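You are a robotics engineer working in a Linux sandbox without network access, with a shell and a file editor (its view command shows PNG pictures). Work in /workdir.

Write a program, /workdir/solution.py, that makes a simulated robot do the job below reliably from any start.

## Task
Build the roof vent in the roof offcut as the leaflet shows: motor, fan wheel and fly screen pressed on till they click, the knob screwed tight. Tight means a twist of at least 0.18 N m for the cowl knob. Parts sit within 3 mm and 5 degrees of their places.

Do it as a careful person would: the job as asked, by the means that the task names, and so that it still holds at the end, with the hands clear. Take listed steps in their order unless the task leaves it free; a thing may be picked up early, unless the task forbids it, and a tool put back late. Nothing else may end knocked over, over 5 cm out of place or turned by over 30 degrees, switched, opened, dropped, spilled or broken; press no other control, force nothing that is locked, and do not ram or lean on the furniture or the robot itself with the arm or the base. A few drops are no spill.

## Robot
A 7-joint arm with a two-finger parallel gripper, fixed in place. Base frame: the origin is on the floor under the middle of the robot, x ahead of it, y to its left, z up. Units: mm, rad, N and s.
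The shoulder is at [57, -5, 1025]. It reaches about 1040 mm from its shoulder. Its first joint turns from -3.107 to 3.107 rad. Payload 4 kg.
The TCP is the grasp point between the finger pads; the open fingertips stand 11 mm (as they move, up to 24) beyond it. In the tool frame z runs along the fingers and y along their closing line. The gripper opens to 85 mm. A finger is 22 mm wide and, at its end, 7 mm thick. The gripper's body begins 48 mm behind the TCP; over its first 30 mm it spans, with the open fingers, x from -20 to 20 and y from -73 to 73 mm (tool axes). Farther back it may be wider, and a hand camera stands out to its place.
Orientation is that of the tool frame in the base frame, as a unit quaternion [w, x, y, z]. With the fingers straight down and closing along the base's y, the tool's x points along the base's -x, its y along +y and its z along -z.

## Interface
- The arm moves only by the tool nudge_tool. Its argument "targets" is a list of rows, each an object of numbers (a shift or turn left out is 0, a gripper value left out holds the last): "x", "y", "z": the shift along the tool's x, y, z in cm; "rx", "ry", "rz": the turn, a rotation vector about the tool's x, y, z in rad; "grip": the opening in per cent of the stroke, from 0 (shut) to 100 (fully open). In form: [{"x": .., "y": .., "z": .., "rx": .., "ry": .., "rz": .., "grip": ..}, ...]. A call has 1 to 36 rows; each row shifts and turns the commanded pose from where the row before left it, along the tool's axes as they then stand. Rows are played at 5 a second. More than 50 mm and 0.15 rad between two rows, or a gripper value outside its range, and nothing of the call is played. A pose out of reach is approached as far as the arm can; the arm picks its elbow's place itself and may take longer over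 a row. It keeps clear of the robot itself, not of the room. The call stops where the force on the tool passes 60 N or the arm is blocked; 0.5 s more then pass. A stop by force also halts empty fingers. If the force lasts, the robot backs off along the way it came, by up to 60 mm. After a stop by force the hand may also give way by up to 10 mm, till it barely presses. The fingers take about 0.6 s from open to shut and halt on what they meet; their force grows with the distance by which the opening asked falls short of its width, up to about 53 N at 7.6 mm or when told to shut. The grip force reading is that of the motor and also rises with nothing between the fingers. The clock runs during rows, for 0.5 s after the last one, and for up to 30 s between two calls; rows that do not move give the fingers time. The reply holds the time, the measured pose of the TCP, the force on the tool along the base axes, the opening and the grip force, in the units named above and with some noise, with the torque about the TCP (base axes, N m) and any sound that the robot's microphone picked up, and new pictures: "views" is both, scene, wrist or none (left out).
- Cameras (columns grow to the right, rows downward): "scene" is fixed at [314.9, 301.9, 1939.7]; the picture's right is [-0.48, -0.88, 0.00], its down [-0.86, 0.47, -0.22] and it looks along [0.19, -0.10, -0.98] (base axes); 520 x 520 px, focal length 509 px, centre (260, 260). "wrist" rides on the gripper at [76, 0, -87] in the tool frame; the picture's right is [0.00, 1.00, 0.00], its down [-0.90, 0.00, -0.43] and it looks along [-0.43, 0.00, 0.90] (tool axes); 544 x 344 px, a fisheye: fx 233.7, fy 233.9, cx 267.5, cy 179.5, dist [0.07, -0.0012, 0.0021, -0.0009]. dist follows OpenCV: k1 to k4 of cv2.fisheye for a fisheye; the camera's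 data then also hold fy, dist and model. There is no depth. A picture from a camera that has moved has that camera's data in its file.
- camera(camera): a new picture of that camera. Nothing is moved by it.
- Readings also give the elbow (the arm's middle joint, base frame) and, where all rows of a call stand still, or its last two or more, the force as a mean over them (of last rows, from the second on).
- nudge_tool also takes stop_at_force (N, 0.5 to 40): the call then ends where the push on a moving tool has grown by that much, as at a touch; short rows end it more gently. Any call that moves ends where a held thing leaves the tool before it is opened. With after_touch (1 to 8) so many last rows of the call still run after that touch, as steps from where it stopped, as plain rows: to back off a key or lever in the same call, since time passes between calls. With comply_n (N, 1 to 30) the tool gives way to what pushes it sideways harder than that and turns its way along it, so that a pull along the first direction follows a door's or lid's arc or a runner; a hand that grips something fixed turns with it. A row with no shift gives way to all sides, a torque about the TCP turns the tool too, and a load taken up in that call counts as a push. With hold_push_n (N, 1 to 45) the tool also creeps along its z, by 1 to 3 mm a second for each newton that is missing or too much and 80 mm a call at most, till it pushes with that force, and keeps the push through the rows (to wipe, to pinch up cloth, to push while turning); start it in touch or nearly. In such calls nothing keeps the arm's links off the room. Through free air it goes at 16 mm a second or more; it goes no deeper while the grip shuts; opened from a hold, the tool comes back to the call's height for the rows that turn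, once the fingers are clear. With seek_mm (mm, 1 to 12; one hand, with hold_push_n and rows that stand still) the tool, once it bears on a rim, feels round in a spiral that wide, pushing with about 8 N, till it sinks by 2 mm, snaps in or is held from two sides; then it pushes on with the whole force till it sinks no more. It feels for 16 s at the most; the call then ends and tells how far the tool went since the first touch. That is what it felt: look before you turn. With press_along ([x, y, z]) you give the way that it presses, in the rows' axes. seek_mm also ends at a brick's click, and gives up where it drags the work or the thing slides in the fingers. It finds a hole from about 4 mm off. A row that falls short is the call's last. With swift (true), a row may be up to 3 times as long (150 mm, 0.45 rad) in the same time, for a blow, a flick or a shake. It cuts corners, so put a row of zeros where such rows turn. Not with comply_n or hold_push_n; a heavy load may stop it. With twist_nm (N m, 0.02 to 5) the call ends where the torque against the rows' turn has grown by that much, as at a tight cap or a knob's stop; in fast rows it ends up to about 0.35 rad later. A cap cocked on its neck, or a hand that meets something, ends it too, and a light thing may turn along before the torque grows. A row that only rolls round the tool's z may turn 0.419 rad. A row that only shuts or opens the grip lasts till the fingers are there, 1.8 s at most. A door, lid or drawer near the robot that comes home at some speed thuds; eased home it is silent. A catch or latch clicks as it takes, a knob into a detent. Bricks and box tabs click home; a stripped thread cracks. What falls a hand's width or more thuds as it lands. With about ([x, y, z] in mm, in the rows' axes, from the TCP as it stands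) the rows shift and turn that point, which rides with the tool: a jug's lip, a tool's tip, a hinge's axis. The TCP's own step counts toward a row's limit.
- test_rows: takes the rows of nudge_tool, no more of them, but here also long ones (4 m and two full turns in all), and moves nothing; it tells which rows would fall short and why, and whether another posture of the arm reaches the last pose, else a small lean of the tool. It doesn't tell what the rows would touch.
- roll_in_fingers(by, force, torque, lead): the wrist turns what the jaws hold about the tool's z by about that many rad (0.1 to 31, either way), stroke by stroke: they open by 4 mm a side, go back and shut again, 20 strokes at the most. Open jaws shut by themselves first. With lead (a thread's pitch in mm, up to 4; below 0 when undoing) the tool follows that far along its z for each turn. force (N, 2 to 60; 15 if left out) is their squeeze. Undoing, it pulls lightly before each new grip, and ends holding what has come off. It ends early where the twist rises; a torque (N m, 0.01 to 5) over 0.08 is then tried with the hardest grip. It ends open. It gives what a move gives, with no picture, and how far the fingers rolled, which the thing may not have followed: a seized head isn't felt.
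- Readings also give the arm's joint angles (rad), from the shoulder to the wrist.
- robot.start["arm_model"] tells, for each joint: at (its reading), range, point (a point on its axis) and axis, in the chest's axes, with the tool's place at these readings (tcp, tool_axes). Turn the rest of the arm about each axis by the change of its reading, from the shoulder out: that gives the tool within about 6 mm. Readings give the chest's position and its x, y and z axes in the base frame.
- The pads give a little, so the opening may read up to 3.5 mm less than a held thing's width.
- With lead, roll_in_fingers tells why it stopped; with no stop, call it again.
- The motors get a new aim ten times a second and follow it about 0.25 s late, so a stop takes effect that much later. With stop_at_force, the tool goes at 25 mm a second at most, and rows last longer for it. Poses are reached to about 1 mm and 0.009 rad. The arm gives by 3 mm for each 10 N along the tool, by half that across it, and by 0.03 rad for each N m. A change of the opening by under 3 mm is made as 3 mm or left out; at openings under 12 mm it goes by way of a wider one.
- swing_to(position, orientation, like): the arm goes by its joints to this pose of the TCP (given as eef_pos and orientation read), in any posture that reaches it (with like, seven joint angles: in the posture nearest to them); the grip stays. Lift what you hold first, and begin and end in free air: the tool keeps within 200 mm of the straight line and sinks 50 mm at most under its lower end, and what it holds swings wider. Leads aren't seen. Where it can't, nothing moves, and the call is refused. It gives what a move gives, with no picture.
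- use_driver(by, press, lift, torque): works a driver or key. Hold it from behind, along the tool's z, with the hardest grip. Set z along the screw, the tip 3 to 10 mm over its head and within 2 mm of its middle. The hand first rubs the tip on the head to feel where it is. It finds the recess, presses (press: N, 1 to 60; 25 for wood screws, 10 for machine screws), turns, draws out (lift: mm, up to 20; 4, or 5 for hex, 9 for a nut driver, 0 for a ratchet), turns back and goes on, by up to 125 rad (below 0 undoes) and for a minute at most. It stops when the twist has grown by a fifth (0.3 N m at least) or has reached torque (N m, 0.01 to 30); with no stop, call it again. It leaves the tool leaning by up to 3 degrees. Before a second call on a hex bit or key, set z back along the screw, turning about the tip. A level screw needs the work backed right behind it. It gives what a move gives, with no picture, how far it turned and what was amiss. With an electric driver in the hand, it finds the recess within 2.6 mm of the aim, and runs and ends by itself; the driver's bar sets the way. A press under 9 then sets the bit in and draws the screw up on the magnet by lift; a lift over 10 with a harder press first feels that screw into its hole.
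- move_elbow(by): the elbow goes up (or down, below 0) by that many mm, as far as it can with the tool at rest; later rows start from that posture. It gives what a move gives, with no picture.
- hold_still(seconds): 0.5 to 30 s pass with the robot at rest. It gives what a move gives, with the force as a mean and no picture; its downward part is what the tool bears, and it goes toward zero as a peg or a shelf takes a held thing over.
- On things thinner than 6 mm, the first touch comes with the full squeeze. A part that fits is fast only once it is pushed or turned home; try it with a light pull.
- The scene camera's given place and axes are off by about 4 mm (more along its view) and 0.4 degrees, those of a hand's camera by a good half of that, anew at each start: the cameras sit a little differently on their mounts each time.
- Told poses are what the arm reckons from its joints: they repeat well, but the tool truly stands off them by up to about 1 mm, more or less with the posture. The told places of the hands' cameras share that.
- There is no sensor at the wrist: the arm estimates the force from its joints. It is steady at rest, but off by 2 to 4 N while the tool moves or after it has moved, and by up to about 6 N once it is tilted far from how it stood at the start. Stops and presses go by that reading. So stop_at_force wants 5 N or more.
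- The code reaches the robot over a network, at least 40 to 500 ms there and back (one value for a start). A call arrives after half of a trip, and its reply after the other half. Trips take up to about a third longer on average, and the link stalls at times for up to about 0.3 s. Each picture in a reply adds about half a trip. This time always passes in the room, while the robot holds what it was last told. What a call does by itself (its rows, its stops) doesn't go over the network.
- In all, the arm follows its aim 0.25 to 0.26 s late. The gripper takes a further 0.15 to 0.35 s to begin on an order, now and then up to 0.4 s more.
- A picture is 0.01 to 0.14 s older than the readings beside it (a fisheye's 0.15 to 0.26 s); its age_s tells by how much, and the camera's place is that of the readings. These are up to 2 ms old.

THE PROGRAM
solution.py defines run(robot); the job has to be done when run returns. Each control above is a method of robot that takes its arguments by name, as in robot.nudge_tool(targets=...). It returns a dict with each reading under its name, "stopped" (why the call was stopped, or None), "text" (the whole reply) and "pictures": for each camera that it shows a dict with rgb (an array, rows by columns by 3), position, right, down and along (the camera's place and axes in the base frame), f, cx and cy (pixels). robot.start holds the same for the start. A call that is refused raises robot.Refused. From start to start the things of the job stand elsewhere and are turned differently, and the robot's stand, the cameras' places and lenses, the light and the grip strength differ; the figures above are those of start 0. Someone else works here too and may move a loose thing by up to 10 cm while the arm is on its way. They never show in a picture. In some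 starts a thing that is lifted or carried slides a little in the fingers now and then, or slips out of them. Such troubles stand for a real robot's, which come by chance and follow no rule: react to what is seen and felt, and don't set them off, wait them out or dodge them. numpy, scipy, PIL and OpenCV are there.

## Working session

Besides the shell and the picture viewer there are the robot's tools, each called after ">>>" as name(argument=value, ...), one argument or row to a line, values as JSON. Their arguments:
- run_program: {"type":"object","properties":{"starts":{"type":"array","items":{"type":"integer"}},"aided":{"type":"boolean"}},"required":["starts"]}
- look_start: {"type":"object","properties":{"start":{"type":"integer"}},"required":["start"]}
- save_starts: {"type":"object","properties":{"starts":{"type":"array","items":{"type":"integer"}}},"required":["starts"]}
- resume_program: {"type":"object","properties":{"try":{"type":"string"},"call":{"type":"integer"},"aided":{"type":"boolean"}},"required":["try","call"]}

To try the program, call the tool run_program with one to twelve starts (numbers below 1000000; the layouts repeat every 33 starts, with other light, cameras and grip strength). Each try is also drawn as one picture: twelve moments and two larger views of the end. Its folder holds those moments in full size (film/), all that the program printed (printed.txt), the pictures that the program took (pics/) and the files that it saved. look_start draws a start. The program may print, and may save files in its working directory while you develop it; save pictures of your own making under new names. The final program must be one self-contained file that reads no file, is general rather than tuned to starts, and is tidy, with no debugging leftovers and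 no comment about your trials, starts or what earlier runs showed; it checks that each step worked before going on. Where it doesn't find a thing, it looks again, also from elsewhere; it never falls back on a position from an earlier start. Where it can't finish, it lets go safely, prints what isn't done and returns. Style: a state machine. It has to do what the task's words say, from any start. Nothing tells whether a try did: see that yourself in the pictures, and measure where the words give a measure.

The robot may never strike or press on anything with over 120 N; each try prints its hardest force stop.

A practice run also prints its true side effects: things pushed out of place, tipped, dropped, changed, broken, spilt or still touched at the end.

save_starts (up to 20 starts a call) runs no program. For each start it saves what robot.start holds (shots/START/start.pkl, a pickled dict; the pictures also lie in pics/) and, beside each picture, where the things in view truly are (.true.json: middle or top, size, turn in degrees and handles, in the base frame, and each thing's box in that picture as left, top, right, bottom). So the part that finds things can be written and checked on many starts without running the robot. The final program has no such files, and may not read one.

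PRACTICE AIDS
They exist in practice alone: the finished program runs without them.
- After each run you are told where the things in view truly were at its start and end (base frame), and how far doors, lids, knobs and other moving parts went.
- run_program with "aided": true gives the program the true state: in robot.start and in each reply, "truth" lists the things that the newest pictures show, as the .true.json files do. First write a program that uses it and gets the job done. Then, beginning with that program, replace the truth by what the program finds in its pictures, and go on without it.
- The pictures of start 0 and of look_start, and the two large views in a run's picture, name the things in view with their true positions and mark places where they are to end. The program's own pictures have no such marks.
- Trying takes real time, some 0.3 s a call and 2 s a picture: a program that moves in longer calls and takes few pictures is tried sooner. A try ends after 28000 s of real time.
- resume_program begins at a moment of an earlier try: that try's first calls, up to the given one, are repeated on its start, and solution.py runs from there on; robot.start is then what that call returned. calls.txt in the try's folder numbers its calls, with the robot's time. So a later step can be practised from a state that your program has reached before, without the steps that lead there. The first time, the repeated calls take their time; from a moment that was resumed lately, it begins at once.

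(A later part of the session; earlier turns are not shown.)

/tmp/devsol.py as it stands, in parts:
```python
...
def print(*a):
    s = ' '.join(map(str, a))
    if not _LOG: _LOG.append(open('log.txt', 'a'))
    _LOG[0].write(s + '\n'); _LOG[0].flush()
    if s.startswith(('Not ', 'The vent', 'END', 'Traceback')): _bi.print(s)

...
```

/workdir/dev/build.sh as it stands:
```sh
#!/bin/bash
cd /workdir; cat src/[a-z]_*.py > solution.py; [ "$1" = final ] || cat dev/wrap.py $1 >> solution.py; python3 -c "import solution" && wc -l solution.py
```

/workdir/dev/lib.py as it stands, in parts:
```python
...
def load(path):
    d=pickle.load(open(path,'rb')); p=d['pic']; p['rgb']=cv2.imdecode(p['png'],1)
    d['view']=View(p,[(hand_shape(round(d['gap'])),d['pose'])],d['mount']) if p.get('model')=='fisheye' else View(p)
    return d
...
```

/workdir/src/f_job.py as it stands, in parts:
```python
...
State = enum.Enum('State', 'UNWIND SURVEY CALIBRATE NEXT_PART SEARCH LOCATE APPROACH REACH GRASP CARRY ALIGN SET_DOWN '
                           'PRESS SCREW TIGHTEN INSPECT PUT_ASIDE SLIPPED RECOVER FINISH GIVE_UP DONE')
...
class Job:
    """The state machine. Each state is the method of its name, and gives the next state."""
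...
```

```bash
cd /workdir && cat dev/wrap.py; cat src/c_vision.py
```

```text
# ======================================================================== development wrapper
import pickle as _pk, time as _tm, traceback as _tb
np.set_printoptions(precision=2, suppress=True, linewidth=200)
_SKIP = ('t:', 'eef', 'orient', 'force:', 'wrist_t', 'finger_gap', 'gripper_f', 'joint', 'elbow', 'chest')
_G = dict(n=0, truth={}, job=None, state='', calls=0, t=0)
_run = run
import builtins as _bi
_LOG = []
def print(*a):
    s = ' '.join(map(str, a))
    if not _LOG: _LOG.append(open('log.txt', 'a'))
    _LOG[0].write(s + '\n'); _LOG[0].flush()
    if s.startswith(('Not ', 'The vent', 'END', 'Traceback')): _bi.print(s)

def _td(t):
    t = t['things'] if isinstance(t, dict) else t
    return {x['name']: x for x in t or []}

class _Robot:
    def __init__(s, r): s._r = r; s.start = r.start; s.Refused = r.Refused
    def __getattr__(s, name):
        f = getattr(s._r, name)
        def call(**kw):
            _G['calls'] += 1
            try: d = f(**kw)
            except s.Refused as e: print('      REFUSED', name, str(e)[:300]); raise
            x = [l[:220] for l in d['text'].split('\n') if l and not l.startswith(_SKIP)]
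            _G['t'] = d.get('t', _G['t'])
            if name == 'camera':
                _G['n'] += 1; _G['truth'] = _td(d.get('truth')); j = _G['job']
                p = d['pictures'][kw['camera']]; p = dict(p, rgb=None, png=cv2.imencode('.png', p['rgb'])[1])
                _pk.dump(dict(pic=p, pose=j.arm.pose, gap=j.arm.gap, mount=j.arm.mount, truth=_G['truth'], level=j.planner.level, state=_G['state'],
                              part=j.part.shape.name if j.part else None, held=j.arm.held[1] if j.arm.held else None,
                              things={k: v[1] for k, v in j.things.items()}, lost_at=j.lost_at), open(f"v{_G['n']:03d}.pkl", 'wb'))
                print(f"      [{_G['calls']}] picture v{_G['n']:03d} {kw['camera']}")
            else:
                o = {k: v for k, v in kw.items() if k not in ('targets', 'position', 'orientation', 'like', 'press_along')}
                r = kw.get('targets', [])
                print(f"      [{_G['calls']}] t{d['t']:.0f} {name[:5]} {len(r) or ''}{' g%.0f' % (r[0]['grip'] * .85) if r and 'grip' in r[0] else ''} {o or ''} p{d['eef_pos']} F{d['force']}{' T%.2f' % d['wrist_torque'][2] if _G['state'] in ('screw', 'tighten') else ''} gap {d['finger_gap']} q{np.round(d['joint angles'], 1).tolist()}", d['stopped'] or '', x or '')
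            return d
        return call

def _cmp(shape, pose):
    t = _G['truth'].get(shape.name)
    c = apply(pose, Z * shape.skin[:, 2].max() / 2)
    s = f"c{c.round(1)} yaw {math.degrees(yaw_of(pose @ inverse(shape.rest))):.1f} tilt {math.degrees(tilt_of(pose)):.1f}"
    return s + (f" | true {t['centre']} yaw {t.get('yaw')} tilt {t.get('tilt')} err {(c - t['centre']).round(1)}" if t else '')

_fit = fit
def fit(views, shape, *a, **k):
    f = _fit(views, shape, *a, **k)
    if _G['state'] not in ('survey', 'search', 'locate'): print(f"    fit {shape.name} sup {f.support:.2f}/{f.count}", _cmp(shape, f.pose))
    return f

_NAMED = {k: v for k, v in list(globals().items()) if isinstance(v, Shape)}
def _enc(o):
    if isinstance(o, Shape): return ('shape!', next(k for k, v in _NAMED.items() if v is o))
    if isinstance(o, Part): return ('part!', PARTS.index(o))
    if isinstance(o, np.ndarray): return ('array!', o.tolist())
    if isinstance(o, np.generic): return o.item()
    if isinstance(o, dict): return {k: _enc(v) for k, v in o.items()}
    if isinstance(o, (list, tuple, set)): return (tuple if isinstance(o, tuple) else type(o))(_enc(v) for v in o)
    return o
def _dec(o):
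    if isinstance(o, tuple) and len(o) == 2 and isinstance(o[0], str) and o[0].endswith('!'):
        return {'shape!': lambda v: _NAMED[v], 'part!': lambda v: PARTS[v], 'array!': np.array}[o[0]](o[1])
    if isinstance(o, dict): return {k: _dec(v) for k, v in o.items()}
    if isinstance(o, (list, tuple, set)): return type(o)(_dec(v) for v in o)
    return o
def _snap(j, name):
    skip = ('robot', 'planner', 'arm')
    return dict(state=name, calls=_G['calls'], **{tag: _enc({k: v for k, v in vars(o).items() if k not in skip and not (o is j and k == 'things')})
                             for tag, o in (('job', j), ('arm', j.arm), ('planner', j.planner))})
def _resume(robot, snap, start):
    robot.start = dict(robot.start, **start)
    j = Job(robot)
    for tag, o in (('job', j), ('arm', j.arm), ('planner', j.planner)): vars(o).update({k: v for k, v in _dec(snap[tag]).items() if k in vars(o)})
    j.things = j.planner.things; _G['calls'] = snap['calls']
    c = j.arm.clicks; h = j.arm.held; j.arm.held = None; j.arm.note(robot.start); j.arm.clicks = c; j.arm.held = h
    Job.unwind, keep = (lambda self: (setattr(Job, 'unwind', keep), State[snap['state'].upper()])[1]), Job.unwind
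    return j

def _state(name):
    f = getattr(Job, name)
    def g(self):
        _G['job'] = self; _G['state'] = name
        print(f"== {name} {self.part.shape.name if self.part else ''} t{_G['t']:.0f} call {_G['calls']}"); t0 = _tm.process_time()
        _pk.dump(_snap(self, name), open(f"s{_G['calls']:04d}_{name}.pkl", 'wb'))
        r = f(self)
        if name == 'survey':
            for sh, p in self.things.values(): print('    thing', sh.name, _cmp(sh, p))
        if name in ('search', 'locate'):
            th = self.things.get(self.part.shape.name); t = _G['truth'].get(self.part.shape.name)
            print('FOUND', f"v{_G['n']:03d}", r.name, _cmp(*th) if th else f'nothing | true {t and (t["centre"], t["tilt"])}')
        if name == 'calibrate': print('    mount', self.arm.mount[:3, 3], turn_of(self.arm.mount[:3, :3]) * 1000, 'level', self.planner.level)
        if name == 'approach' and r is State.REACH:
            for tag, T in (('pick', self.things[self.part.shape.name][1] @ self.grasp_plan), ('put', self.target @ self.grasp_plan)):
                print(f"    plan {tag} {T[:3, 3].round(0)} lean {math.pi - tilt_of(T):.2f} span {self.planner.span(T):.0f} q{self.planner.posture(T)[0].round(1)}")
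        print(f"    cpu {_tm.process_time() - t0:.1f}")
        return r
    setattr(Job, name, g)
for _s in State:
    if _s is not State.DONE: _state(_s.name.lower())

def run(robot):
    try: _run(_Robot(robot))
    except Exception: print(_tb.format_exc())
    print('END t', _G['t'], 'calls', _G['calls'], 'pictures', _G['n'])

# ---------------------------------------------------------------- vision

Sighting = collections.namedtuple('Sighting', 'pose support count')     # support: the share of `count` edge points seen
CELL = 3.0
GRID_X, GRID_Y = np.arange(-150, 1250, CELL), np.arange(-800, 1100, CELL)


def sample(image, pixels, outside=0.0):
    """The image at pixel positions of any layout."""
    flat = pixels.reshape(-1, 2).astype(np.float32)
    padded = np.resize(flat, (len(flat) // 512 + 1, 512, 2))
    values = cv2.remap(image, padded, None, cv2.INTER_LINEAR, borderValue=(outside,) * 3)
    return values.reshape(-1, *image.shape[2:])[:len(flat)].reshape(pixels.shape[:-1] + image.shape[2:])


class View:
    """One picture with its camera. `cover` lists the (shape, pose) pairs that may hide things in it."""

    def __init__(self, picture, cover=(), mount=np.eye(4)):
        self.picture, self.cover = picture, list(cover)
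        self.told = frame(picture['position'], np.array([picture[key] for key in ('right', 'down', 'along')]).T)
        self.camera = self.told @ mount
        self.image = cv2.GaussianBlur(picture['rgb'].astype(np.float32), (0, 0), 0.6)
        self.log = np.log(self.image + 8)
        self.height, self.width = self.image.shape[:2]
        self.classes, self.layers = None, {}

    @property
    def eye(self):
        return self.camera[:3, 3]

    def project(self, points, camera=None):
        lens = self.picture
        local = apply(inverse(self.camera if camera is None else camera), points)
        if lens.get('model') != 'fisheye':
            return local[..., :2] / np.maximum(local[..., 2:], 1) * lens['f'] + (lens['cx'] - 0.5, lens['cy'] - 0.5)
        off_axis = np.hypot(local[..., 0], local[..., 1]) + 1e-9
        angle = np.minimum(np.arctan2(off_axis, local[..., 2]), 1.6)
        scale = angle * np.polyval([*lens['dist'][::-1], 1], angle * angle) / off_axis
        return local[..., :2] * scale[..., None] * (lens['f'], lens['fy']) + (lens['cx'], lens['cy'])

    def in_picture(self, pixels):
        u, v = pixels[..., 0], pixels[..., 1]
        inside = (u > 4) & (v > 4) & (u < self.width - 5) & (v < self.height - 5)
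        if self.picture.get('model') == 'fisheye':
            inside &= np.hypot(u - self.picture['cx'], v - self.picture['cy']) < 0.48 * self.width
        return inside

    def shows(self, points, own=()):
        """Which points are in the picture and hidden neither by the cover nor by the things in `own`."""
        shown = self.in_picture(self.project(points))
        lengths = np.linalg.norm(self.eye - points, axis=1)[:, None]
        steps = np.hstack([np.minimum(np.arange(2, 130, 2.0), lengths - 45),
                           np.maximum(lengths - np.arange(45, 150, 3.0), 2)])
        rays = points[:, None] + unit(self.eye - points)[:, None] * steps[..., None]
        for things, margin in ((self.cover, 1.5), (own, -0.4)):
            for shape, pose in things:
                shown &= ~shape.holds(pose, rays, margin).any(1)
        return shown

    def colour(self, name):
        """How well each pixel fits a colour class, from 0 to 1. Colours are taken relative to the wood."""
        if self.classes is None:
            light, cool = self.log.mean(2), self.log[..., 2] - self.log[..., 0]
            lit = cool[light > np.percentile(light, 30)]
            warm = lit[lit < np.percentile(lit, 85) - 0.18]
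            cool = cool - (np.median(warm) if warm.size else lit.min())
            weight = (np.abs(cool) < 0.12) * (light > 3.8) + np.float32(1e-4)
            small = [cv2.GaussianBlur(a[::4, ::4], (0, 0), 10) for a in (weight * light, weight)]
            light = light - cv2.resize(small[0] / small[1], light.shape[::-1])
            neutral, dark, blue = ramp(cool, 0.17, 0.32), ramp(-light, 0.3, 0.65), ramp(cool, 0.72, 1.0)
            grey = neutral * ramp(light, -1.0, -0.6) * ramp(-light, -0.4, -0.15) * (1 - blue)
            self.classes = {
                'wood': (1 - neutral) * ramp(light, -0.9, -0.5), 'dark': dark * (1 - blue), 'blue': blue,
                'metal': neutral * (1 - dark) * (1 - blue), 'white': neutral * ramp(light, 0.0, 0.22) * (1 - blue),
                'grey': grey, 'glossy black': np.maximum(dark * ramp(cool, 0.05, 0.25) * (1 - blue), 0.6 * grey),
                'paper': neutral * ramp(light, -0.25, 0.05) * (1 - blue),
                'plate': ramp(cool, 0.3, 0.5) * ramp(light, -0.4, -0.1), 'dim': ramp(-light, -0.05, 0.35),
                'brass': cv2.dilate(1 - 0.7 * neutral, np.ones((5, 5)))}
        return 1 - self.classes[name[4:]] if name.startswith('not ') else self.classes[name]

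    def layer(self, name, z):
        """A colour class as seen from above, on the level plane at height z."""
        z = round(z / 4) * 4
        if z not in self.layers:
            pixels = self.project(np.dstack([*np.meshgrid(GRID_X, GRID_Y), np.full((len(GRID_Y), len(GRID_X)), z)]))
            pixels[~self.in_picture(pixels)] = -9
            self.layers[z] = pixels.astype(np.float32)
        if (name, z) not in self.layers:
            self.layers[name, z] = cv2.remap(self.colour(name), self.layers[z], None, cv2.INTER_LINEAR, borderValue=0.3)
        return self.layers[name, z]

    def grain(self):
        """The direction of the edges, as the cosine and sine of twice their normal's angle, weighed by contrast."""
        if 'grain' not in self.layers:
            log = np.log(self.image + 20)
            du, dv = (cv2.Sobel(log, -1, *order, scale=1 / 8) for order in ((1, 0), (0, 1)))
            uu, vv, uv = (du * du).sum(2), (dv * dv).sum(2), (du * dv).sum(2)
            field = np.dstack([uu - vv, 2 * uv]) / (uu + vv + 0.05 ** 2)[..., None]
            self.layers['grain'] = cv2.GaussianBlur(field, (0, 0), 1.0)
        return self.layers['grain']

    def edges(self, shape, pose):
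        """The thing's visible edge points (own frame), their pixels and their normals in the picture."""
        points, tangents = shape.outline(pose, self.eye)
        solid = [(shape, pose)] if not shape.wires else []
        shown = self.shows(apply(pose, points), solid)
        points, tangents = points[shown], tangents[shown]
        pixels = self.project(apply(pose, points))
        along = unit(self.project(apply(pose, points + 0.3 * tangents)) - pixels)
        return points, pixels, along[:, ::-1] * (1, -1)

    def nearest_edges(self, pixels, normals, width):
        """For each pixel the offset along its normal to the likeliest edge, and whether there is one."""
        steps = np.arange(-width - 1, width + 1.01, 0.5)
        along = normals[:, ::-1] * (-1, 1)
        strip = pixels[:, None, None] + normals[:, None, None] * steps[:, None, None] \
            + along[:, None, None] * np.array([-1.0, 0, 1])[:, None]
        profile = sample(self.image, strip).mean(2)
        slope = np.linalg.norm(profile[:, 2:] - profile[:, :-2], axis=2)
        left, middle, right = slope[:, :-2], slope[:, 1:-1], slope[:, 2:]
        merit = np.where((middle >= right) & (middle > left), middle * np.exp(-(steps[2:-2] / width) ** 2), 0)
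        best = np.arange(len(pixels)), merit.argmax(1)
        curve = np.minimum(left[best] - 2 * middle[best] + right[best], -1e-6)
        offsets = steps[2:-2][best[1]] + np.clip(0.25 * (left[best] - right[best]) / curve, -0.5, 0.5)
        return offsets, merit[best] > np.clip(profile.mean((1, 2)) / 20, 2, 4)


def yaws_of(shape, step):
    return np.arange(0, shape.period, step) if shape.period else [0.0]


def colour_peaks(view, shape, level, count=3):
    """The places on a level where the colours fit the thing best: (score, pose), the best first."""
    size = max(np.abs(points[:, :2]).max() for _, points in shape.marks)
    pad = int(size * 1.5 / CELL) + 1
    rows, columns = len(GRID_Y) - 2 * pad, len(GRID_X) - 2 * pad
    best, best_yaw = np.zeros((2, rows, columns), np.float32)
    for yaw in yaws_of(shape, min(0.45, 11 / size)):
        score = np.ones_like(best)
        for name, points in shape.marks:
            total = np.zeros_like(best)
            for x, y, z in apply(upright(0, 0, level, yaw), points):
                row, column = pad + round(y / CELL), pad + round(x / CELL)
                total += view.layer(name, z)[row:row + rows, column:column + columns]
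            score *= (total / len(points)) ** (2 if name == 'wood' else 1)
        best_yaw[score > best] = yaw
        best = np.maximum(best, score)
    best, peaks = cv2.GaussianBlur(best, (0, 0), 1), []
    for _ in range(count):
        row, column = np.unravel_index(best.argmax(), best.shape)
        pose = upright(GRID_X[pad + column], GRID_Y[pad + row], level, best_yaw[row, column])
        peaks.append((float(best[row, column]), pose @ shape.rest))
        cv2.circle(best, (int(column), int(row)), int(size / CELL), 0, -1)
    return peaks


def colour_fit(view, shape, pose):
    """How well the colours on the thing itself fit it at this pose, from 0 to 1."""
    score = 1.0
    for name, points in shape.marks:
        if name != 'wood':
            pixels = view.project(apply(pose @ inverse(shape.rest), points))
            score *= sample(view.colour(name), pixels, 0.3).mean()
    return score


def edge_scores(view, shape, pose, shifts):
    """How well the thing's edges agree with the picture when it is moved by each of the shifts."""
    points, _, normals = view.edges(shape, pose)
    if len(points) < 8:
        return np.zeros(len(shifts))
    doubled = np.c_[normals[:, 0] ** 2 - normals[:, 1] ** 2, 2 * normals[:, 0] * normals[:, 1]]
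    return (sample(view.grain(), view.project(apply(pose, points) + shifts[:, None])) * doubled).sum(2).mean(1)


def best_match(view, shape, poses, shifts, by_colour=False):
    """Of the poses, each moved by any of the shifts, the one whose edges agree best with the picture."""
    best = 0, poses[0]
    for pose in poses:
        scores = edge_scores(view, shape, pose, shifts)
        moved = shifted(pose, shifts[scores.argmax()])
        score = scores.max() * (0.3 + colour_fit(view, shape, moved) if by_colour else 1)
        if score > best[0]:
            best = score, moved
    return best[1]


def shifts_in(first, second, reach, step):
    steps = np.arange(-reach, reach + 0.1, step)
    return np.array([a * first + b * second for a in steps for b in steps])


def turned_about(pivot, axis, angles, pose):
    return [pivot @ frame(rotation=turn(axis * angle)) @ inverse(pivot) @ pose for angle in angles]


def fit(views, shape, pose, spread, about=None, mount_spread=(0,) * 6, widths=(5, 4, 3, 2, 2, 1.5)):
    """Fits a thing's edges to the pictures.

    `spread` is how far the pose may be off: three shifts and three turns along the axes of the
    frame `about`. With `mount_spread` the views' common camera mount is fitted too, and changed.
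    """
    about = frame(pose[:3, 3]) if about is None else about
    spread = np.r_[spread, mount_spread].astype(float)
    free, start, cameras = np.flatnonzero(spread), inverse(about) @ pose, [view.camera for view in views]

    def unpack(values):
        step = np.zeros(12)
        step[free] = values * spread[free]
        return about @ frame(step[:3], turn(step[3:6])) @ start, frame(step[6:9], turn(step[9:]))

    def misses(values, found):
        moved, mount = unpack(values)
        return np.concatenate([((view.project(apply(moved, points), camera @ mount) - pixels) * normals).sum(1)
                               for view, camera, (points, pixels, normals) in zip(views, cameras, found)])

    values = np.zeros(len(free))
    for width in widths:
        found, count = [], 0
        for view in views:
            points, pixels, normals = view.edges(shape, pose)
            offsets, seen = view.nearest_edges(pixels, normals, width)
            found.append((points[seen], (pixels + normals * offsets[:, None])[seen], normals[seen]))
            count += len(points)
        if count < 8:
            return Sighting(pose, 0.0, 0)
        for _ in range(4):
            miss = misses(values, found)
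            slopes = np.array([misses(values + 1e-3 * step, found) - miss for step in np.eye(len(free))]).T / 1e-3
            weights = 1.5 / (1 + (miss / (0.3 * width)) ** 2)
            values -= np.linalg.solve((slopes.T * weights) @ slopes + np.eye(len(free)),
                                      (slopes.T * weights) @ miss + values)
        pose, mount = unpack(values)
        for view, camera in zip(views, cameras):
            view.camera = camera @ mount
    return Sighting(pose, float((np.abs(misses(values, found)) < 1).sum() / count), count)


def sight(view, shape, guess, reach=12, turn_by=None, z_spread=0.0):
    """Finds a resting thing near a guess; `turn_by` limits the search for its yaw."""
    step = 2.5 / shape.radius + 0.02
    yaws = yaws_of(shape, step) if turn_by is None or not shape.period else np.arange(-turn_by, turn_by + 0.01, step)
    poses = turned_about(frame((guess @ inverse(shape.rest))[:3, 3]), Z, yaws, guess)
    ray = view.eye - guess[:3, 3]
    shifts = np.concatenate([shifts_in(X, Y, reach, 2.0) + ray * rise / ray[2]
                             for rise in np.linspace(-z_spread, z_spread, 9 if z_spread else 1)])
    spread = 5, 5, z_spread, 0, 0, 0.15 * bool(shape.period)
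    groups = np.array_split(poses, 1 + len(poses) // 20)
    matches = [best_match(view, shape, group, shifts, by_colour=True) for group in groups]
    sightings = [fit([view], shape, match, spread, widths=(3, 2, 2, 1.5)) for match in matches]
    return max(sightings, key=lambda found: found.support * (0.3 + colour_fit(view, shape, found.pose)))


def plainest(shape, first, *others):
    """The first sighting, unless another fits the picture better by more than it departs from that one."""
    def merit(other):
        change = inverse(first.pose) @ other.pose
        return other.support - 5 / max(shape.radius, 42) - 0.4 * tilt_of(change) - 0.006 * np.linalg.norm(change[:3, 3])

    best = max(others, key=merit)
    return best if merit(best) > first.support else first


def sight_in_hand(view, shape, tool, guess):
    """Finds the held part, which can slide and swing between the pads."""
    pads, spin = tool @ frame(Z * 16), 0.08 * bool(shape.period)
    kept = fit([view], shape, guess, (1, 0.7, 0, 0, 0, spin), pads, widths=(3, 2, 1.5))
    if kept.support > 0.87:
        return kept
    poses = turned_about(pads, Y, np.arange(-0.3, 0.31, 0.04), guess)
    if shape is WHEEL:      # its round hub can also spin there
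        poses += turned_about(guess, Z, np.arange(-0.52, 0.52, 0.04), guess)
    far = best_match(view, shape, poses, shifts_in(tool[:3, 0], tool[:3, 2], 10.5, 1.5))
    slid = [fit([view], shape, pose, (2.5, 0.7, 2.5, 0.03, 0.05, spin), pads, widths=(4, 3, 2, 2, 1.5))
            for pose in (guess, far)]
    return plainest(shape, kept, *slid)


def shows_bore(view, pose):
    """Whether the knob that stands at `pose` has its dark bore on top."""
    top, light = apply(pose, Z * 9.25) + Z * 9.25, view.log.mean(2)

    def darker_inside(middle):
        around, inside = (sample(light, view.project(middle + circle(radius, 0))) for radius in (5.5, 1.2))
        return np.percentile(around, 25) - inside.mean()

    return max(map(darker_inside, top + shifts_in(X, Y, 2, 1))) > 0.3


def resting_places(shape, ground, middle, reach):
    """The ways in which a fallen thing may lie near `middle`: pairs of a pose and the shifts that go with it.

    `ground` gives the heights of what is there, for any points. The thing lies as low as it can.
    """
    points = apply(shape.rest, np.concatenate([solid.skin(9) for solid in shape.solids]))
    centre = Z * np.median(points[:, 2])
    size, pad = int(reach / CELL), int(shape.radius / CELL) + 8
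    steps = np.arange(-size - pad, size + pad + 1) * CELL
    grid = np.dstack(np.meshgrid(steps, steps)) + middle[:2]
    heights, inner = ground(grid), slice(pad, -pad)
    rolls = abs(shape.rest[2, 2]) < 0.5
    tilts = [0 * Z] + [heading(QUARTER + side) * tilt for tilt in np.arange(0.12, 0.9, 0.12)
                       for side in np.linspace(0, 2 * math.pi, 2 if rolls else int(8 + 16 * tilt), endpoint=False)]
    for yaw in yaws_of(shape, 0.2):
        poses = [frame(rotation=turn(Z * yaw) @ turn(tilt)) @ frame(-centre) for tilt in tilts]
        rests = np.full((len(poses), 2 * size + 1, 2 * size + 1), -np.inf, np.float32)
        for pose, rest in zip(poses, rests):
            for x, y, z in apply(pose, points).tolist():
                row, column = pad + round(y / CELL), pad + round(x / CELL)
                np.maximum(rest, heights[row:row + len(rest), column:column + len(rest)] - z, out=rest)
        for pose, rest, low in zip(poses, rests, rests < rests.min(0) + 0.035 * shape.radius):
            if low.any():
                yield pose @ shape.rest, np.c_[grid[inner, inner][low], rest[low]]


def stands_out(view, shape, pose, shifts):
    """How well the thing's own colours fit at each shift, and differ from those round it."""
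    def pixels(points):
        return view.project(apply(pose @ inverse(shape.rest), points) + shifts[:, None])

    score = 1
    for name, points in shape.marks:
        if name != 'wood':
            score = score * sample(view.colour(name), pixels(points), 0.3).mean(1)
    around = sample(view.log, pixels(np.concatenate([points for name, points in shape.marks if name == 'wood'])))
    own = np.median(sample(view.log, pixels(shape.marks[0][1])), 1, keepdims=True)
    light = (around - own).mean(2, keepdims=True)
    return score * ramp(np.abs(light[..., 0]) / 3 + np.linalg.norm(around - own - light, axis=2), 0.04, 0.16).mean(1)


def sight_fallen(views, shape, places):
    """The sightings of a fallen thing at the likeliest of its resting places, with their scores."""
    def mean(measure, pose, shifts):
        return sum(measure(view, shape, pose, shifts) for view in views) / len(views)

    seeds = []
    for pose, shifts in places:
        scores = mean(stands_out, pose, shifts)
        for _ in range(3):
            best = scores.argmax()
            near = np.linalg.norm(shifts - shifts[best], axis=1) < 12
            seeds.append((scores[best], shifted(pose, shifts[best]), shifts[near] - shifts[best]))
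            scores[near] = 0
    matches = []
    for _, pose, shifts in sorted(seeds, key=lambda seed: -seed[0])[:40]:
        scores = mean(edge_scores, pose, shifts) * mean(stands_out, pose, shifts)
        matches.append((scores.max(), shifted(pose, shifts[scores.argmax()])))
    for _, pose in sorted(matches, key=lambda match: -match[0])[:8]:
        found = fit(views, shape, pose, (4, 4, 4, 0.08, 0.08, 0.1 * bool(shape.period)), widths=(7, 5, 4, 3, 2, 1.5))
        shown = found.count / sum(len(shape.outline(found.pose, view.eye)[0]) for view in views)
        plain = mean(stands_out, found.pose, np.zeros((1, 3)))[0] * min(1, shown / 0.7)
        afloat = (apply(found.pose, shape.skin) - apply(pose, shape.skin))[:, 2].mean() / (8 + 0.1 * shape.radius)
        yield found.support * plain ** 0.3 / (1 + afloat ** 2), found
```

```bash
cd /workdir && cat > /tmp/short.py <<'EOF'
TRIES_PER_PART = 5
PARTS_STOP = True
_np = Job.next_part
def _next(self):
    if len(self.todo) < 7: return State.DONE
    return _np(self)
Job.next_part = _next
EOF
dev/build.sh /tmp/short.py
```

```text
1933 solution.py
```

>>> run_program(
  starts=[1041,1045],
  aided=true,
)

```text
start 1041: the program ran to its end; ended at 285 s after 96 calls; force stops 0; side effects: none; picture: runs/048_start1041/film.png
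truly, at the start (base frame, mm): square seal middle [565.0, 423.0, 854.0], turned -1.0 degrees; vent body middle [785.0, 478.0, 876.0], turned -18.0 degrees; vent cowl middle [741.0, -188.0, 870.0], turned -176.0 degrees; fan motor middle [499.0, 37.0, 864.0], turned -178.0 degrees; fan wheel middle [477.0, 179.0, 861.0], turned -4.0 degrees; fly screen middle [550.0, -72.0, 886.0], turned 89.0 degrees; cowl knob middle [510.0, -179.0, 859.0], turned -117.0 degrees; roof offcut middle [665.0, 150.0, 870.0], turned -90.0 degrees
truly, at the end (base frame, mm): square seal middle [565.0, 423.0, 854.0], turned -1.0 degrees; vent body middle [785.0, 478.0, 876.0], turned -18.0 degrees; vent cowl middle [741.0, -188.0, 870.0], turned -176.0 degrees; fan motor middle [499.0, 37.0, 864.0], turned -178.0 degrees; fan wheel middle [477.0, 179.0, 861.0], turned -4.0 degrees; fly screen middle [550.0, -72.0, 886.0], turned 89.0 degrees; cowl knob middle [510.0, -179.0, 859.0], turned -117.0 degrees
Not done (it was not seen for certain): square seal, vent body, fan motor, fan wheel, fly screen, vent cowl, cowl knob
END t 284.7 calls 96 pictures 44

start 1045: the program ran to its end; ended at 234 s after 85 calls; force stops 0; side effects: none; picture: runs/048_start1045/film.png
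truly, at the start (base frame, mm): square seal middle [505.0, 483.0, 854.0], turned 126.0 degrees; vent body middle [715.0, 572.0, 876.0], turned -150.0 degrees; vent cowl middle [650.0, -50.0, 870.0], turned -90.0 degrees; fan motor middle [455.0, 106.0, 864.0], turned 107.0 degrees; fan wheel middle [425.0, 248.0, 861.0], turned -146.0 degrees; fly screen middle [449.0, -72.0, 886.0], turned -26.0 degrees; cowl knob middle [490.0, -224.0, 859.0], turned 61.0 degrees; roof offcut middle [615.0, 200.0, 870.0], turned -90.0 degrees; vent leaflet middle [849.0, 200.0, 983.0], turned -90.0 degrees
truly, at the end (base frame, mm): square seal middle [505.0, 483.0, 854.0], turned 126.0 degrees; vent body middle [715.0, 572.0, 876.0], turned -150.0 degrees; vent cowl middle [650.0, -50.0, 870.0], turned -90.0 degrees; fan motor middle [455.0, 106.0, 864.0], turned 107.0 degrees; fan wheel middle [453.0, 296.0, 861.0], turned -146.0 degrees; fly screen middle [449.0, -72.0, 886.0], turned -26.0 degrees; cowl knob middle [490.0, -224.0, 859.0], turned 61.0 degrees
Not done (it was not seen for certain): square seal, vent body, fan motor, fan wheel, fly screen, vent cowl, cowl knob
END t 234.4 calls 85 pictures 38
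```

```bash
cd /workdir && for r in 048_start1041 048_start1045; do echo "#### $r"; grep -v "nudge\|cpu\|picture v" runs/$r/log.txt | cut -c1-190 | head -60; done
```

```text
#### 048_start1041
== unwind  t0 call 0
      [2] t9 swing   p[587.5, 153.9, 1159.5] F[-1.1, 1.2, 1.7] gap 85.1 q[0.3, 0.2, 0.0, 1.4, -0.0, 1.1, 0.0]  
== survey  t9 call 2
    thing roof offcut c[665.  159.1 870.4] yaw 0.1 tilt 0.0
    thing leaflet c[836.3 365.2 982.2] yaw -166.4 tilt 0.0
    thing vent cowl c[ 744.8 -186.1  870.9] yaw 0.0 tilt 0.0 | true [741.0, -188.0, 870.0] yaw -176.0 tilt 0 err [3.8 1.9 0.9]
    thing square seal c[564.9 431.9 854.1] yaw -0.6 tilt 0.0 | true [565.0, 423.0, 854.0] yaw -1.0 tilt 0 err [-0.1  8.9  0.1]
    thing fly screen c[551.3 -62.2 886.4] yaw 0.0 tilt 0.0 | true [550.0, -72.0, 886.0] yaw 89.0 tilt 0 err [1.3 9.8 0.4]
    thing fan wheel c[477.1 187.9 861.4] yaw 55.8 tilt 0.0 | true [477.0, 179.0, 861.0] yaw -4.0 tilt 0 err [0.1 8.9 0.4]
    thing vent body c[785.4 487.2 876.2] yaw 71.9 tilt 0.0 | true [785.0, 478.0, 876.0] yaw -18.0 tilt 0 err [0.4 9.2 0.2]
    thing cowl knob c[ 512.8 -178.3  859.6] yaw 0.0 tilt 0.0 | true [510.0, -179.0, 859.0] yaw -117.0 tilt 0 err [2.8 0.7 0.6]
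    thing fan motor c[500.2  40.7 864.4] yaw -179.3 tilt 90.0 | true [499.0, 37.0, 864.0] yaw -178.0 tilt 90 err [1.2 3.7 0.4]
== calibrate  t43 call 15
    fit roof offcut sup 0.97/108 c[667.1 148.7 869.5] yaw -0.1 tilt 0.0 | true [665.0, 150.0, 870.0] yaw -90.0 tilt 0 err [ 2.1 -1.3 -0.5]
    fit roof offcut sup 0.98/407 c[665.2 149.5 869.9] yaw -0.1 tilt 0.0 | true [665.0, 150.0, 870.0] yaw -90.0 tilt 0 err [ 0.2 -0.5 -0.1]
    fit roof offcut sup 0.99/469 c[665.2 149.5 870.8] yaw -0.2 tilt 0.0 | true [665.0, 150.0, 870.0] yaw -90.0 tilt 0 err [ 0.2 -0.5  0.8]
    mount [ 0.79  0.07 -0.82] [-4.82  3.16  3.75] level 850.7611545972359
== next_part  t109 call 32
== approach square seal t109 call 32
    fit vent body sup 0.72/98 c[785.4 476.5 876.6] yaw 71.8 tilt 0.0 | true [785.0, 478.0, 876.0] yaw -18.0 tilt 0 err [ 0.4 -1.5  0.6]
    fit square seal sup 0.00/0 c[564.9 431.9 854.5] yaw -0.6 tilt 0.0 | true [565.0, 423.0, 854.0] yaw -1.0 tilt 0 err [-0.1  8.9  0.5]
    fit square seal sup 0.00/0 c[564.9 431.9 854.5] yaw 46.4 tilt 0.0 | true [565.0, 423.0, 854.0] yaw -1.0 tilt 0 err [-0.1  8.9  0.5]
square seal: it is not where it was
== locate square seal t116 call 35
square seal: it was not seen for certain
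FOUND v017 SEARCH nothing | true ([565.0, 423.0, 854.0], 0)
== search square seal t132 call 42
FOUND v023 LOCATE c[ 899.4 -203.   854.5] yaw 12.0 tilt 0.0 | true [565.0, 423.0, 854.0] yaw -1.0 tilt 0 err [ 334.4 -626.     0.5]
== locate square seal t158 call 52
square seal: it was not seen for certain
FOUND v026 SEARCH nothing | true ([565.0, 423.0, 854.0], 0)
== search square seal t175 call 59
FOUND v032 LOCATE c[ 895.8 -203.4  854.5] yaw 7.4 tilt 0.0 | true [565.0, 423.0, 854.0] yaw -1.0 tilt 0 err [ 330.8 -626.4    0.5]
== locate square seal t206 call 69
square seal: it was not seen for certain
FOUND v035 SEARCH nothing | true ([565.0, 423.0, 854.0], 0)
== search square seal t230 call 77
FOUND v041 LOCATE c[564.8 431.8 854.5] yaw 89.4 tilt 0.0 | true [565.0, 423.0, 854.0] yaw -1.0 tilt 0 err [-0.2  8.8  0.5]
== locate square seal t260 call 87
square seal: it was not seen for certain
FOUND v044 GIVE_UP nothing | true ([565.0, 423.0, 854.0], 0)
== give_up square seal t275 call 94
Not done (it was not seen for certain): square seal, vent body, fan motor, fan wheel, fly screen, vent cowl, cowl knob
END t 284.7 calls 96 pictures 44
#### 048_start1045
== unwind  t0 call 0
      [2] t10 swing   p[544.1, 261.0, 1159.9] F[-1.3, -0.3, -0.2] gap 85.3 q[0.5, 0.2, 0.0, 1.4, -0.0, 1.0, 0.0]  
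== survey  t10 call 2
    thing roof offcut c[609.1 207.3 869.8] yaw 0.3 tilt 0.0
    thing leaflet c[675.9 306.9 983.4] yaw -178.2 tilt 0.0
    thing fly screen c[445.1 -64.6 885.8] yaw 0.0 tilt 0.0 | true [449.0, -72.0, 886.0] yaw -26.0 tilt 0 err [-3.9  7.4 -0.2]
    thing square seal c[498.4 489.6 853.5] yaw 36.0 tilt 0.0 | true [505.0, 483.0, 854.0] yaw 126.0 tilt 0 err [-6.6  6.6 -0.5]
    thing vent cowl c[645.9 -41.4 870.3] yaw 0.0 tilt 0.0 | true [650.0, -50.0, 870.0] yaw -90.0 tilt 0 err [-4.1  8.6  0.3]
    thing fan wheel c[419.9 254.5 860.8] yaw 34.4 tilt 0.0 | true [425.0, 248.0, 861.0] yaw -146.0 tilt 0 err [-5.1  6.5 -0.2]
    thing vent body c[708.8 579.8 875.6] yaw 30.5 tilt 0.0 | true [715.0, 572.0, 876.0] yaw -150.0 tilt 0 err [-6.2  7.8 -0.4]
    thing fan motor c[450.2 109.  863.8] yaw 21.0 tilt 90.0 | true [455.0, 106.0, 864.0] yaw 107.0 tilt 90 err [-4.8  3.  -0.2]
    thing cowl knob c[ 486.9 -215.4  859. ] yaw 0.0 tilt 0.0 | true [490.0, -224.0, 859.0] yaw 61.0 tilt 0 err [-3.1  8.6  0. ]
== calibrate  t15 call 6
    fit roof offcut sup 0.99/110 c[616.4 202.3 867.2] yaw 0.1 tilt 0.0 | true [615.0, 200.0, 870.0] yaw -90.0 tilt 0 err [ 1.4  2.3 -2.8]
    fit roof offcut sup 0.95/415 c[615.1 200.3 867.7] yaw 0.2 tilt 0.0 | true [615.0, 200.0, 870.0] yaw -90.0 tilt 0 err [ 0.1  0.3 -2.3]
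    fit roof offcut sup 0.96/482 c[615.1 200.3 869.7] yaw 0.3 tilt 0.0 | true [615.0, 200.0, 870.0] yaw -90.0 tilt 0 err [ 0.1  0.3 -0.3]
    mount [-0.11 -1.9  -2.68] [-4.83  6.37 -0.72] level 849.6619477335017
== next_part  t65 call 22
== approach square seal t65 call 22
    fit vent body sup 0.85/198 c[714.9 573.1 875.5] yaw 30.6 tilt 0.0 | true [715.0, 572.0, 876.0] yaw -150.0 tilt 0 err [-0.1  1.1 -0.5]
    fit square seal sup 1.00/39 c[504.6 483.  853.4] yaw 36.0 tilt 0.0 | true [505.0, 483.0, 854.0] yaw 126.0 tilt 0 err [-0.4 -0.  -0.6]
    fit square seal sup 1.00/39 c[504.6 482.9 853.4] yaw 126.0 tilt 0.0 | true [505.0, 483.0, 854.0] yaw 126.0 tilt 0 err [-0.4 -0.1 -0.6]
square seal: no grasp has room and is in reach
== locate square seal t72 call 25
square seal: it was not seen for certain
FOUND v011 SEARCH nothing | true ([505.0, 483.0, 854.0], 0)
== search square seal t86 call 32
FOUND v017 LOCATE c[503.9 481.3 853.4] yaw 36.0 tilt 0.0 | true [505.0, 483.0, 854.0] yaw 126.0 tilt 0 err [-1.1 -1.7 -0.6]
== locate square seal t112 call 42
square seal: it was not seen for certain
FOUND v020 SEARCH nothing | true ([505.0, 483.0, 854.0], 0)
== search square seal t128 call 49
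FOUND v026 LOCATE c[503.4 481.4 853.4] yaw 36.0 tilt 0.0 | true [505.0, 483.0, 854.0] yaw 126.0 tilt 0 err [-1.6 -1.6 -0.6]
== locate square seal t161 call 59
square seal: it was not seen for certain
FOUND v029 SEARCH nothing | true ([505.0, 483.0, 854.0], 0)
== search square seal t182 call 66
FOUND v035 LOCATE c[503.6 481.7 853.4] yaw 36.0 tilt 0.0 | true [505.0, 483.0, 854.0] yaw 126.0 tilt 0 err [-1.4 -1.3 -0.6]
== locate square seal t211 call 76
square seal: it was not seen for certain
FOUND v038 GIVE_UP nothing | true ([505.0, 483.0, 854.0], 0)
== give_up square seal t225 call 83
Not done (it was not seen for certain): square seal, vent body, fan motor, fan wheel, fly screen, vent cowl, cowl knob
END t 234.4 calls 85 pictures 38
```

```bash
cd /workdir && cat src/b_models.py | sed -n 60,213p
```

```text
        return ((points > self.low - margin) & (points < self.high + margin)).all(-1)

    def outline(self, eye):
        return ()

    def skin(self):
        counts = np.maximum(2, np.ceil((self.high - self.low) / 22).astype(int) + 1)
        grid = np.array(list(itertools.product(*map(range, counts))))
        grid = grid[((grid == 0) | (grid == counts - 1)).sum(1) >= 2]
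        points = self.low + grid * (self.high - self.low) / (counts - 1)
        return points + self.slope * points[:, 2:] * X


class Shape:
    """A thing made of solids.

    `wires` are further edges, each from one point to another. `marks` are groups of points with
    the colour class to be seen there. `period` is the turn after which it looks the same again
    (0 for a round thing), and `rest` its pose as it lies on the bench.
    """

    def __init__(self, name, solids, wires=(), marks=(), period=0.0, rest=np.eye(4)):
        self.name, self.solids, self.marks, self.period, self.rest = name, solids, marks, period, rest
        self.wires = []
        for a, b in wires:
            points = line(a, b, int(np.clip(math.dist(a, b) / 5, 2, 14)) + 2)[1:-1]
            self.wires.append((points, np.tile(unit(np.subtract(b, a)), (len(points), 1))))
        self.skin = np.concatenate([solid.skin() for solid in solids])
        self.radius, self.height = np.linalg.norm(self.skin, axis=1).max(), self.skin[:, 2].max()

    def holds(self, pose, points, margin):
        local = apply(inverse(pose), points)
        inside = np.zeros(local.shape[:-1], bool)
        near = (local * local).sum(-1) < (self.radius + 2 * abs(margin)) ** 2
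        for solid in self.solids if near.any() else ():
            inside[near] |= solid.holds(local[near], margin)
        return inside

    def outline(self, pose, eye):
        """Points and tangents, in the thing's own frame, of the edges that show from `eye`."""
        local = apply(inverse(pose), eye)
        pieces = [piece for solid in self.solids for piece in solid.outline(local)] + self.wires
        return np.concatenate([piece[0] for piece in pieces]), np.concatenate([piece[1] for piece in pieces])


def blade_wires():
    corners = [(12, -5.2, 4.4), (42.75, -11.2, 2.3), (45.75, 0, 6.2), (42.75, 11.2, 10.1), (12, 5.2, 8.0)]
    for blade in range(6):
        turned = apply(upright(0, 0, 0, blade * math.pi / 3), corners)
        yield from zip(turned, turned[1:])


def on_side(radius, middle):
    """The rest pose of a cylinder that lies with its axis along x."""
    return frame((-middle, 0, radius), turn(Y * math.pi / 2))


@functools.lru_cache(maxsize=None)
def hand_shape(gap):
    """The gripper at an opening, with its camera and the wrist, in the tool frame."""
    tip, half = fingertip(gap), gap / 2
    solids = [Block((-20, -64 - gap / 9, -92), (20, 64 + gap / 9, tip - 62)),
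              Block((-38, -43, -150), (38, 43, -78)),
              Block((20, -18, -105), (93, 18, -68)),
              Block((-44, -44, -340), (44, 44, -150)),
              Block((44, -45, -190), (85, 45, -140))]
    for side in (-1, 1):
        solids += [Block((-11, side * half, tip - 14), (11, side * (half + 7.5), tip)),
                   Block((-11, side * half, tip - 37), (11, side * (half + 12), tip - 14)),
                   Block((-15, side * half, tip - 48), (15, side * (half + 24), tip - 37)),
                   Block((-20, side * min(half, 14), tip - 62), (20, side * (half + 42 - gap / 8), tip - 48))]
    return Shape('hand', solids)


def fingertip(gap):
    """How far the fingertips stand beyond the TCP at an opening."""
    return 24 - 0.91 * (57.15 - math.sqrt(57.15 ** 2 - (gap / 2 - 4.5) ** 2))


QUARTER = math.pi / 2
OFFCUT_TOP = 40.0
OFFCUT = Shape(
    'roof offcut', [Ring(100, 0, OFFCUT_TOP, 55.5, True, 10, edges='Tt', creases='Tt')], period=math.pi,
    marks=[('plate', np.r_[square(68, 40), square(90, 40, longer=10)]), ('dim', square(35, 36)),
           ('not plate', square(114, 40, longer=10))])
LEAFLET = Shape(
    'leaflet', [Block((0, -210, 0), (200, 210, 265), slope=0.56)], period=2 * math.pi,
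    wires=[((0, -210, 1), (0, 210, 1)), ((149, -210, 265), (149, 210, 265)),
           ((0, -210, 1), (149, -210, 265)), ((0, 210, 1), (149, 210, 265))],
    marks=[('paper', line((8, -195, 15), (8, 195, 15), 12)),
           ('paper', np.r_[line((11, -198, 20), (135, -198, 240), 5), line((11, 198, 20), (135, 198, 240), 5)]),
           ('not paper', line((-12, -195, 0), (-12, 195, 0), 12)),
           ('not paper', np.r_[line((11, -226, 20), (135, -226, 240), 5), line((11, 226, 20), (135, 226, 240), 5)])])
SEAL = Shape(
    'square seal', [Ring(68.8, 0.3, 7.5, 55.8, True, edges='TBtb')], period=QUARTER,
    marks=[('dark', square(62.5, 5, 5)), ('wood', square(42, 0)), ('wood', square(82, 3))])
BODY = Shape(
    'vent body', [Ring(72.3, 16.3, 19.3, 50, True, edges='TB'), Ring(54, 19, 51.7, 49.8, edges='Tt', creases='t'),
                  Ring(54, 0, 16.3, 50, True, edges=''), Ring(18.3, 3, 18.5, 14.5, edges='T', creases='T')],
    period=QUARTER,
    marks=[('white', square(66, 19, 4, span=0.9)), ('wood', square(90, 12)), ('not white', circle(33, 30))])
MOTOR_SOLIDS = [Ring(13.5, 0, 6.8, creases='T'), Ring(13.4, 6.8, 29.5, edges='T', creases='T'),
                Ring(4.9, 29.5, 31.5, edges='T', creases='T'), Ring(1.9, 31.5, 42, edges='S')]
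MOTOR = Shape(
    'fan motor', MOTOR_SOLIDS,
    marks=[('metal', circle(9, 30, 8)), ('brass', circle(2.5, 31.5, 4)), ('wood', circle(40, 12))])
MOTOR_ON_SIDE = Shape(
    'fan motor', MOTOR_SOLIDS, period=2 * math.pi, rest=on_side(14, 15),
    marks=[('dark', line((-12, -8, 24), (-12, 8, 24), 3)),
           ('metal', np.r_[line((0, -6, 26), (0, 6, 26), 3), line((9, -6, 26), (9, 6, 26), 3)]),
           ('wood', circle(33, 12))])
WHEEL = Shape(
    'fan wheel', [Ring(10.5, 0, 22, edges=''), Ring(45.5, 2, 10, edges='')], blade_wires(), period=math.pi / 3,
    marks=[('blue', np.r_[circle(5, 18, 3), circle(22, 7, 6), circle(36, 7, 6)]), ('wood', circle(58, 5))])
WHEEL_FLIPPED = Shape(
    'fan wheel', WHEEL.solids, blade_wires(), period=math.pi / 3, rest=frame(Z * 22, DOWN),
    marks=[('blue', np.r_[circle(5, 20, 3), circle(22, 15, 6), circle(36, 15, 6)]), ('wood', circle(58, 12))])
SCREEN = Shape(
    'fly screen', [Ring(58, 0, 29, 54.5, edges='T', creases='T'), Ring(55, 26, 29, edges=''),
                   Ring(12, 29, 43, edges=''), Ring(3, 43, 72, edges='S')],
    marks=[('grey', np.r_[circle(26, 29, 8), circle(50, 29)]), ('wood', circle(76, 14))])
COWL = Shape(
    'vent cowl', [Ring(82, 0, 2, 74, edges='TB'), Ring(75, 3, 8, 64, edges=''), Ring(66, 9, 15, 55, edges=''),
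                  Ring(58, 16, 20, edges=''), Ring(14, 20, 41, 3.3, edges='t', creases='t')],
    marks=[('white', np.r_[circle(30, 24, 8), circle(52, 20, 8)]), ('white', circle(73, 8)), ('wood', circle(96, 2))])
KNOB_SOLIDS = [Ring(9, 0, 5.3, edges=''), Ring(15.9, 5.3, 17.8), Ring(10, 17.8, 18.5, edges='')]
KNOB = Shape(
    'cowl knob', KNOB_SOLIDS,
    marks=[('glossy black', np.r_[circle(4, 12, 3), circle(11, 12, 8)]), ('wood', circle(31, 8))])
KNOB_ON_SIDE = Shape(
    'cowl knob', KNOB_SOLIDS, period=2 * math.pi, rest=on_side(16, 11),
    marks=[('glossy black', np.r_[line((0, -10, 26), (0, 10, 26), 5), circle(3, 16, 4)]), ('wood', circle(29, 14))])
KNOB_FLIPPED = Shape(
    'cowl knob', [Ring(9, 0, 5.3, 3, edges='b', creases='b')] + KNOB_SOLIDS[1:], rest=frame(Z * 18.5, DOWN),
    marks=[('glossy black', circle(11, 14, 8)), ('wood', circle(31, 8))])

# How a part is held: on a wall `radius` from its axis (0: across the axis), from height `low` to `high`.
# The fingers come at it opened by `slack` more than its `width` there.
Hold = collections.namedtuple('Hold', 'radius low high width slack leans')
# Heights of a part's foot over the bench: `clear` of its mate, lying `loose` on it, and `home`.
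# `press` is the opening at which the fingertips push it home, and the height on it where they bear.
# `on_side` and `flipped` are the other ways in which it may lie.
Part = collections.namedtuple('Part', 'shape hold clear loose home press on_side flipped', defaults=(None,) * 3)
SLIGHT_LEANS = (0.0, 0.15, 0.3, 0.45)
PARTS = [
    Part(SEAL, Hold(62.3, 1.2, 8, 13, 20, (0.0, 0.15, 0.3, 0.5)), 46, 40, 40),
    Part(BODY, Hold(51, 26, 52, 6, 22, (0.0, 0.2, 0.35, 0.5, 0.65, 0.8, 0.95)), 48, 32, 32),
    Part(MOTOR, Hold(0, 16, 30, 28, 13, SLIGHT_LEANS), 51, 38, 37, (13, 30), MOTOR_ON_SIDE),
    Part(WHEEL, Hold(0, 11.5, 22, 22, 16, SLIGHT_LEANS), 79, 71.5, 69.5, (0, 22), None, WHEEL_FLIPPED),
    Part(SCREEN, Hold(0, 31, 43, 24, 20, SLIGHT_LEANS), 85, 77, 76, (34, 29)),
    Part(COWL, Hold(0, 29, 41, 28, 20, SLIGHT_LEANS + (0.6,)), 124, 96, 96),
    Part(KNOB, Hold(0, 3, 18, 32, 13, SLIGHT_LEANS), 148, 143, 137, None, KNOB_ON_SIDE, KNOB_FLIPPED),
]
```

```bash
cd /workdir && cat runs/047_start1041/pics/007_scene.json; echo; cat runs/047_start1041/pics/008_wrist.json; echo; ls dev; ls shots | wc -l; ls shots/300 shots/300/pics; python3 -c "
import json;d=json.load(open('shots/300/pics/000_scene.true.json'));print(json.dumps(d)[:1500])"; nproc; ls runs | grep -c start; du -sh runs; df -h . | tail -1
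```

```text
{"position": [305.7, 382.0, 1975.0], "right": [-0.5181, -0.8553, 0.0], "down": [-0.8067, 0.4886, -0.3325], "along": [0.2844, -0.1723, -0.9431], "f": 511.7, "cx": 260.0, "cy": 260.0, "age_s": 0.08}
{"position": [561.9, -273.3, 1272.2], "right": [-0.4801, -0.8772, 0.0008], "down": [-0.8758, 0.4793, -0.0567], "along": [0.0493, -0.028, -0.9984], "f": 233.7, "cx": 267.5, "cy": 179.5, "fy": 233.9, "dist": [0.07, -0.0012, 0.0021, -0.0009], "model": "fisheye", "age_s": 0.216}
audit.py
base.py
build.sh
cases.pkl
cases.py
ed.py
ex1.py
ex2.py
ex3.py
ex4.py
ex5.py
ex6.py
ex7.py
ex8.py
ex9.py
final_037.py
final_042cand.py
final_047.py
geo.py
handbench.py
handeval.py
inject.py
kn.py
kn2.py
kn3.py
kn4.py
kn5.py
lb.sh
lib.py
locbench.py
locshow.py
log.sh
marks.pkl
marks.py
marks2.py
mont.py
pl.py
replan.py
resume.py
rp.py
seatbench.py
show.py
sum.sh
sv.py
t1.py
t10.py
t11.py
t12.py
t2.py
t3.py
t4.py
t5.py
t6.py
t7.py
t8.py
t9.py
t_close.py
t_scene.py
t_scene2.py
wrap.py
zoom.py
zt.py
153
shots/300:
pics
start.pkl

shots/300/pics:
000_scene.json
000_scene.png
000_scene.true.json
000_wrist.json
000_wrist.png
000_wrist.true.json
{"time_s": 0.0, "things": [{"name": "square seal", "centre": [548.0, 403.0, 854.0], "size": [138.0, 138.0, 8.0], "yaw": -162.0, "tilt": 0, "foot_top_z": [850.0, 858.0], "box": [157, 171, 224, 234]}, {"name": "vent body", "centre": [853.0, 505.0, 876.0], "size": [144.0, 144.0, 52.0], "yaw": 125.0, "tilt": 0, "foot_top_z": [850.0, 902.0], "box": [210, 79, 265, 129]}, {"name": "vent cowl", "centre": [739.0, -147.0, 870.0], "size": [164.0, 164.0, 41.0], "yaw": -82.0, "tilt": 0, "foot_top_z": [850.0, 891.0], "box": [358, 252, 419, 313]}, {"name": "fan motor", "centre": [690.0, 339.0, 864.0], "size": [28.0, 28.0, 42.0], "yaw": -34.0, "tilt": 90, "foot_top_z":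 [850.0, 878.0], "box": [233, 174, 249, 186]}, {"name": "fan wheel", "centre": [498.0, 167.0, 861.0], "size": [92.0, 86.0, 22.0], "yaw": 112.0, "tilt": 0, "foot_top_z": [850.0, 872.0], "box": [225, 254, 258, 287]}, {"name": "fly screen", "centre": [551.0, -111.0, 886.0], "size": [116.0, 116.0, 72.0], "yaw": -87.0, "tilt": 0, "foot_top_z": [850.0, 922.0], "box": [326, 302, 357, 342]}, {"name": "cowl knob", "centre": [497.0, -209.0, 859.0], "size": [32.0, 32.0, 19.0], "yaw": 129.0, "tilt": 0, "foot_top_z": [850.0, 869.0], "box": [348, 362, 357, 374]}, {"name": "roof offcut", "centre": [715.0, 150.0, 870.0], "size": [220.0, 200.0, 40.0], "yaw": -90.0, "tilt": 0, "foot_top_z": [850.0, 890.0], "box": [245, 162, 355, 270]}]}
2
192
7.1G	runs
/dev/vda        252G  9.4G   72G  12% /
```

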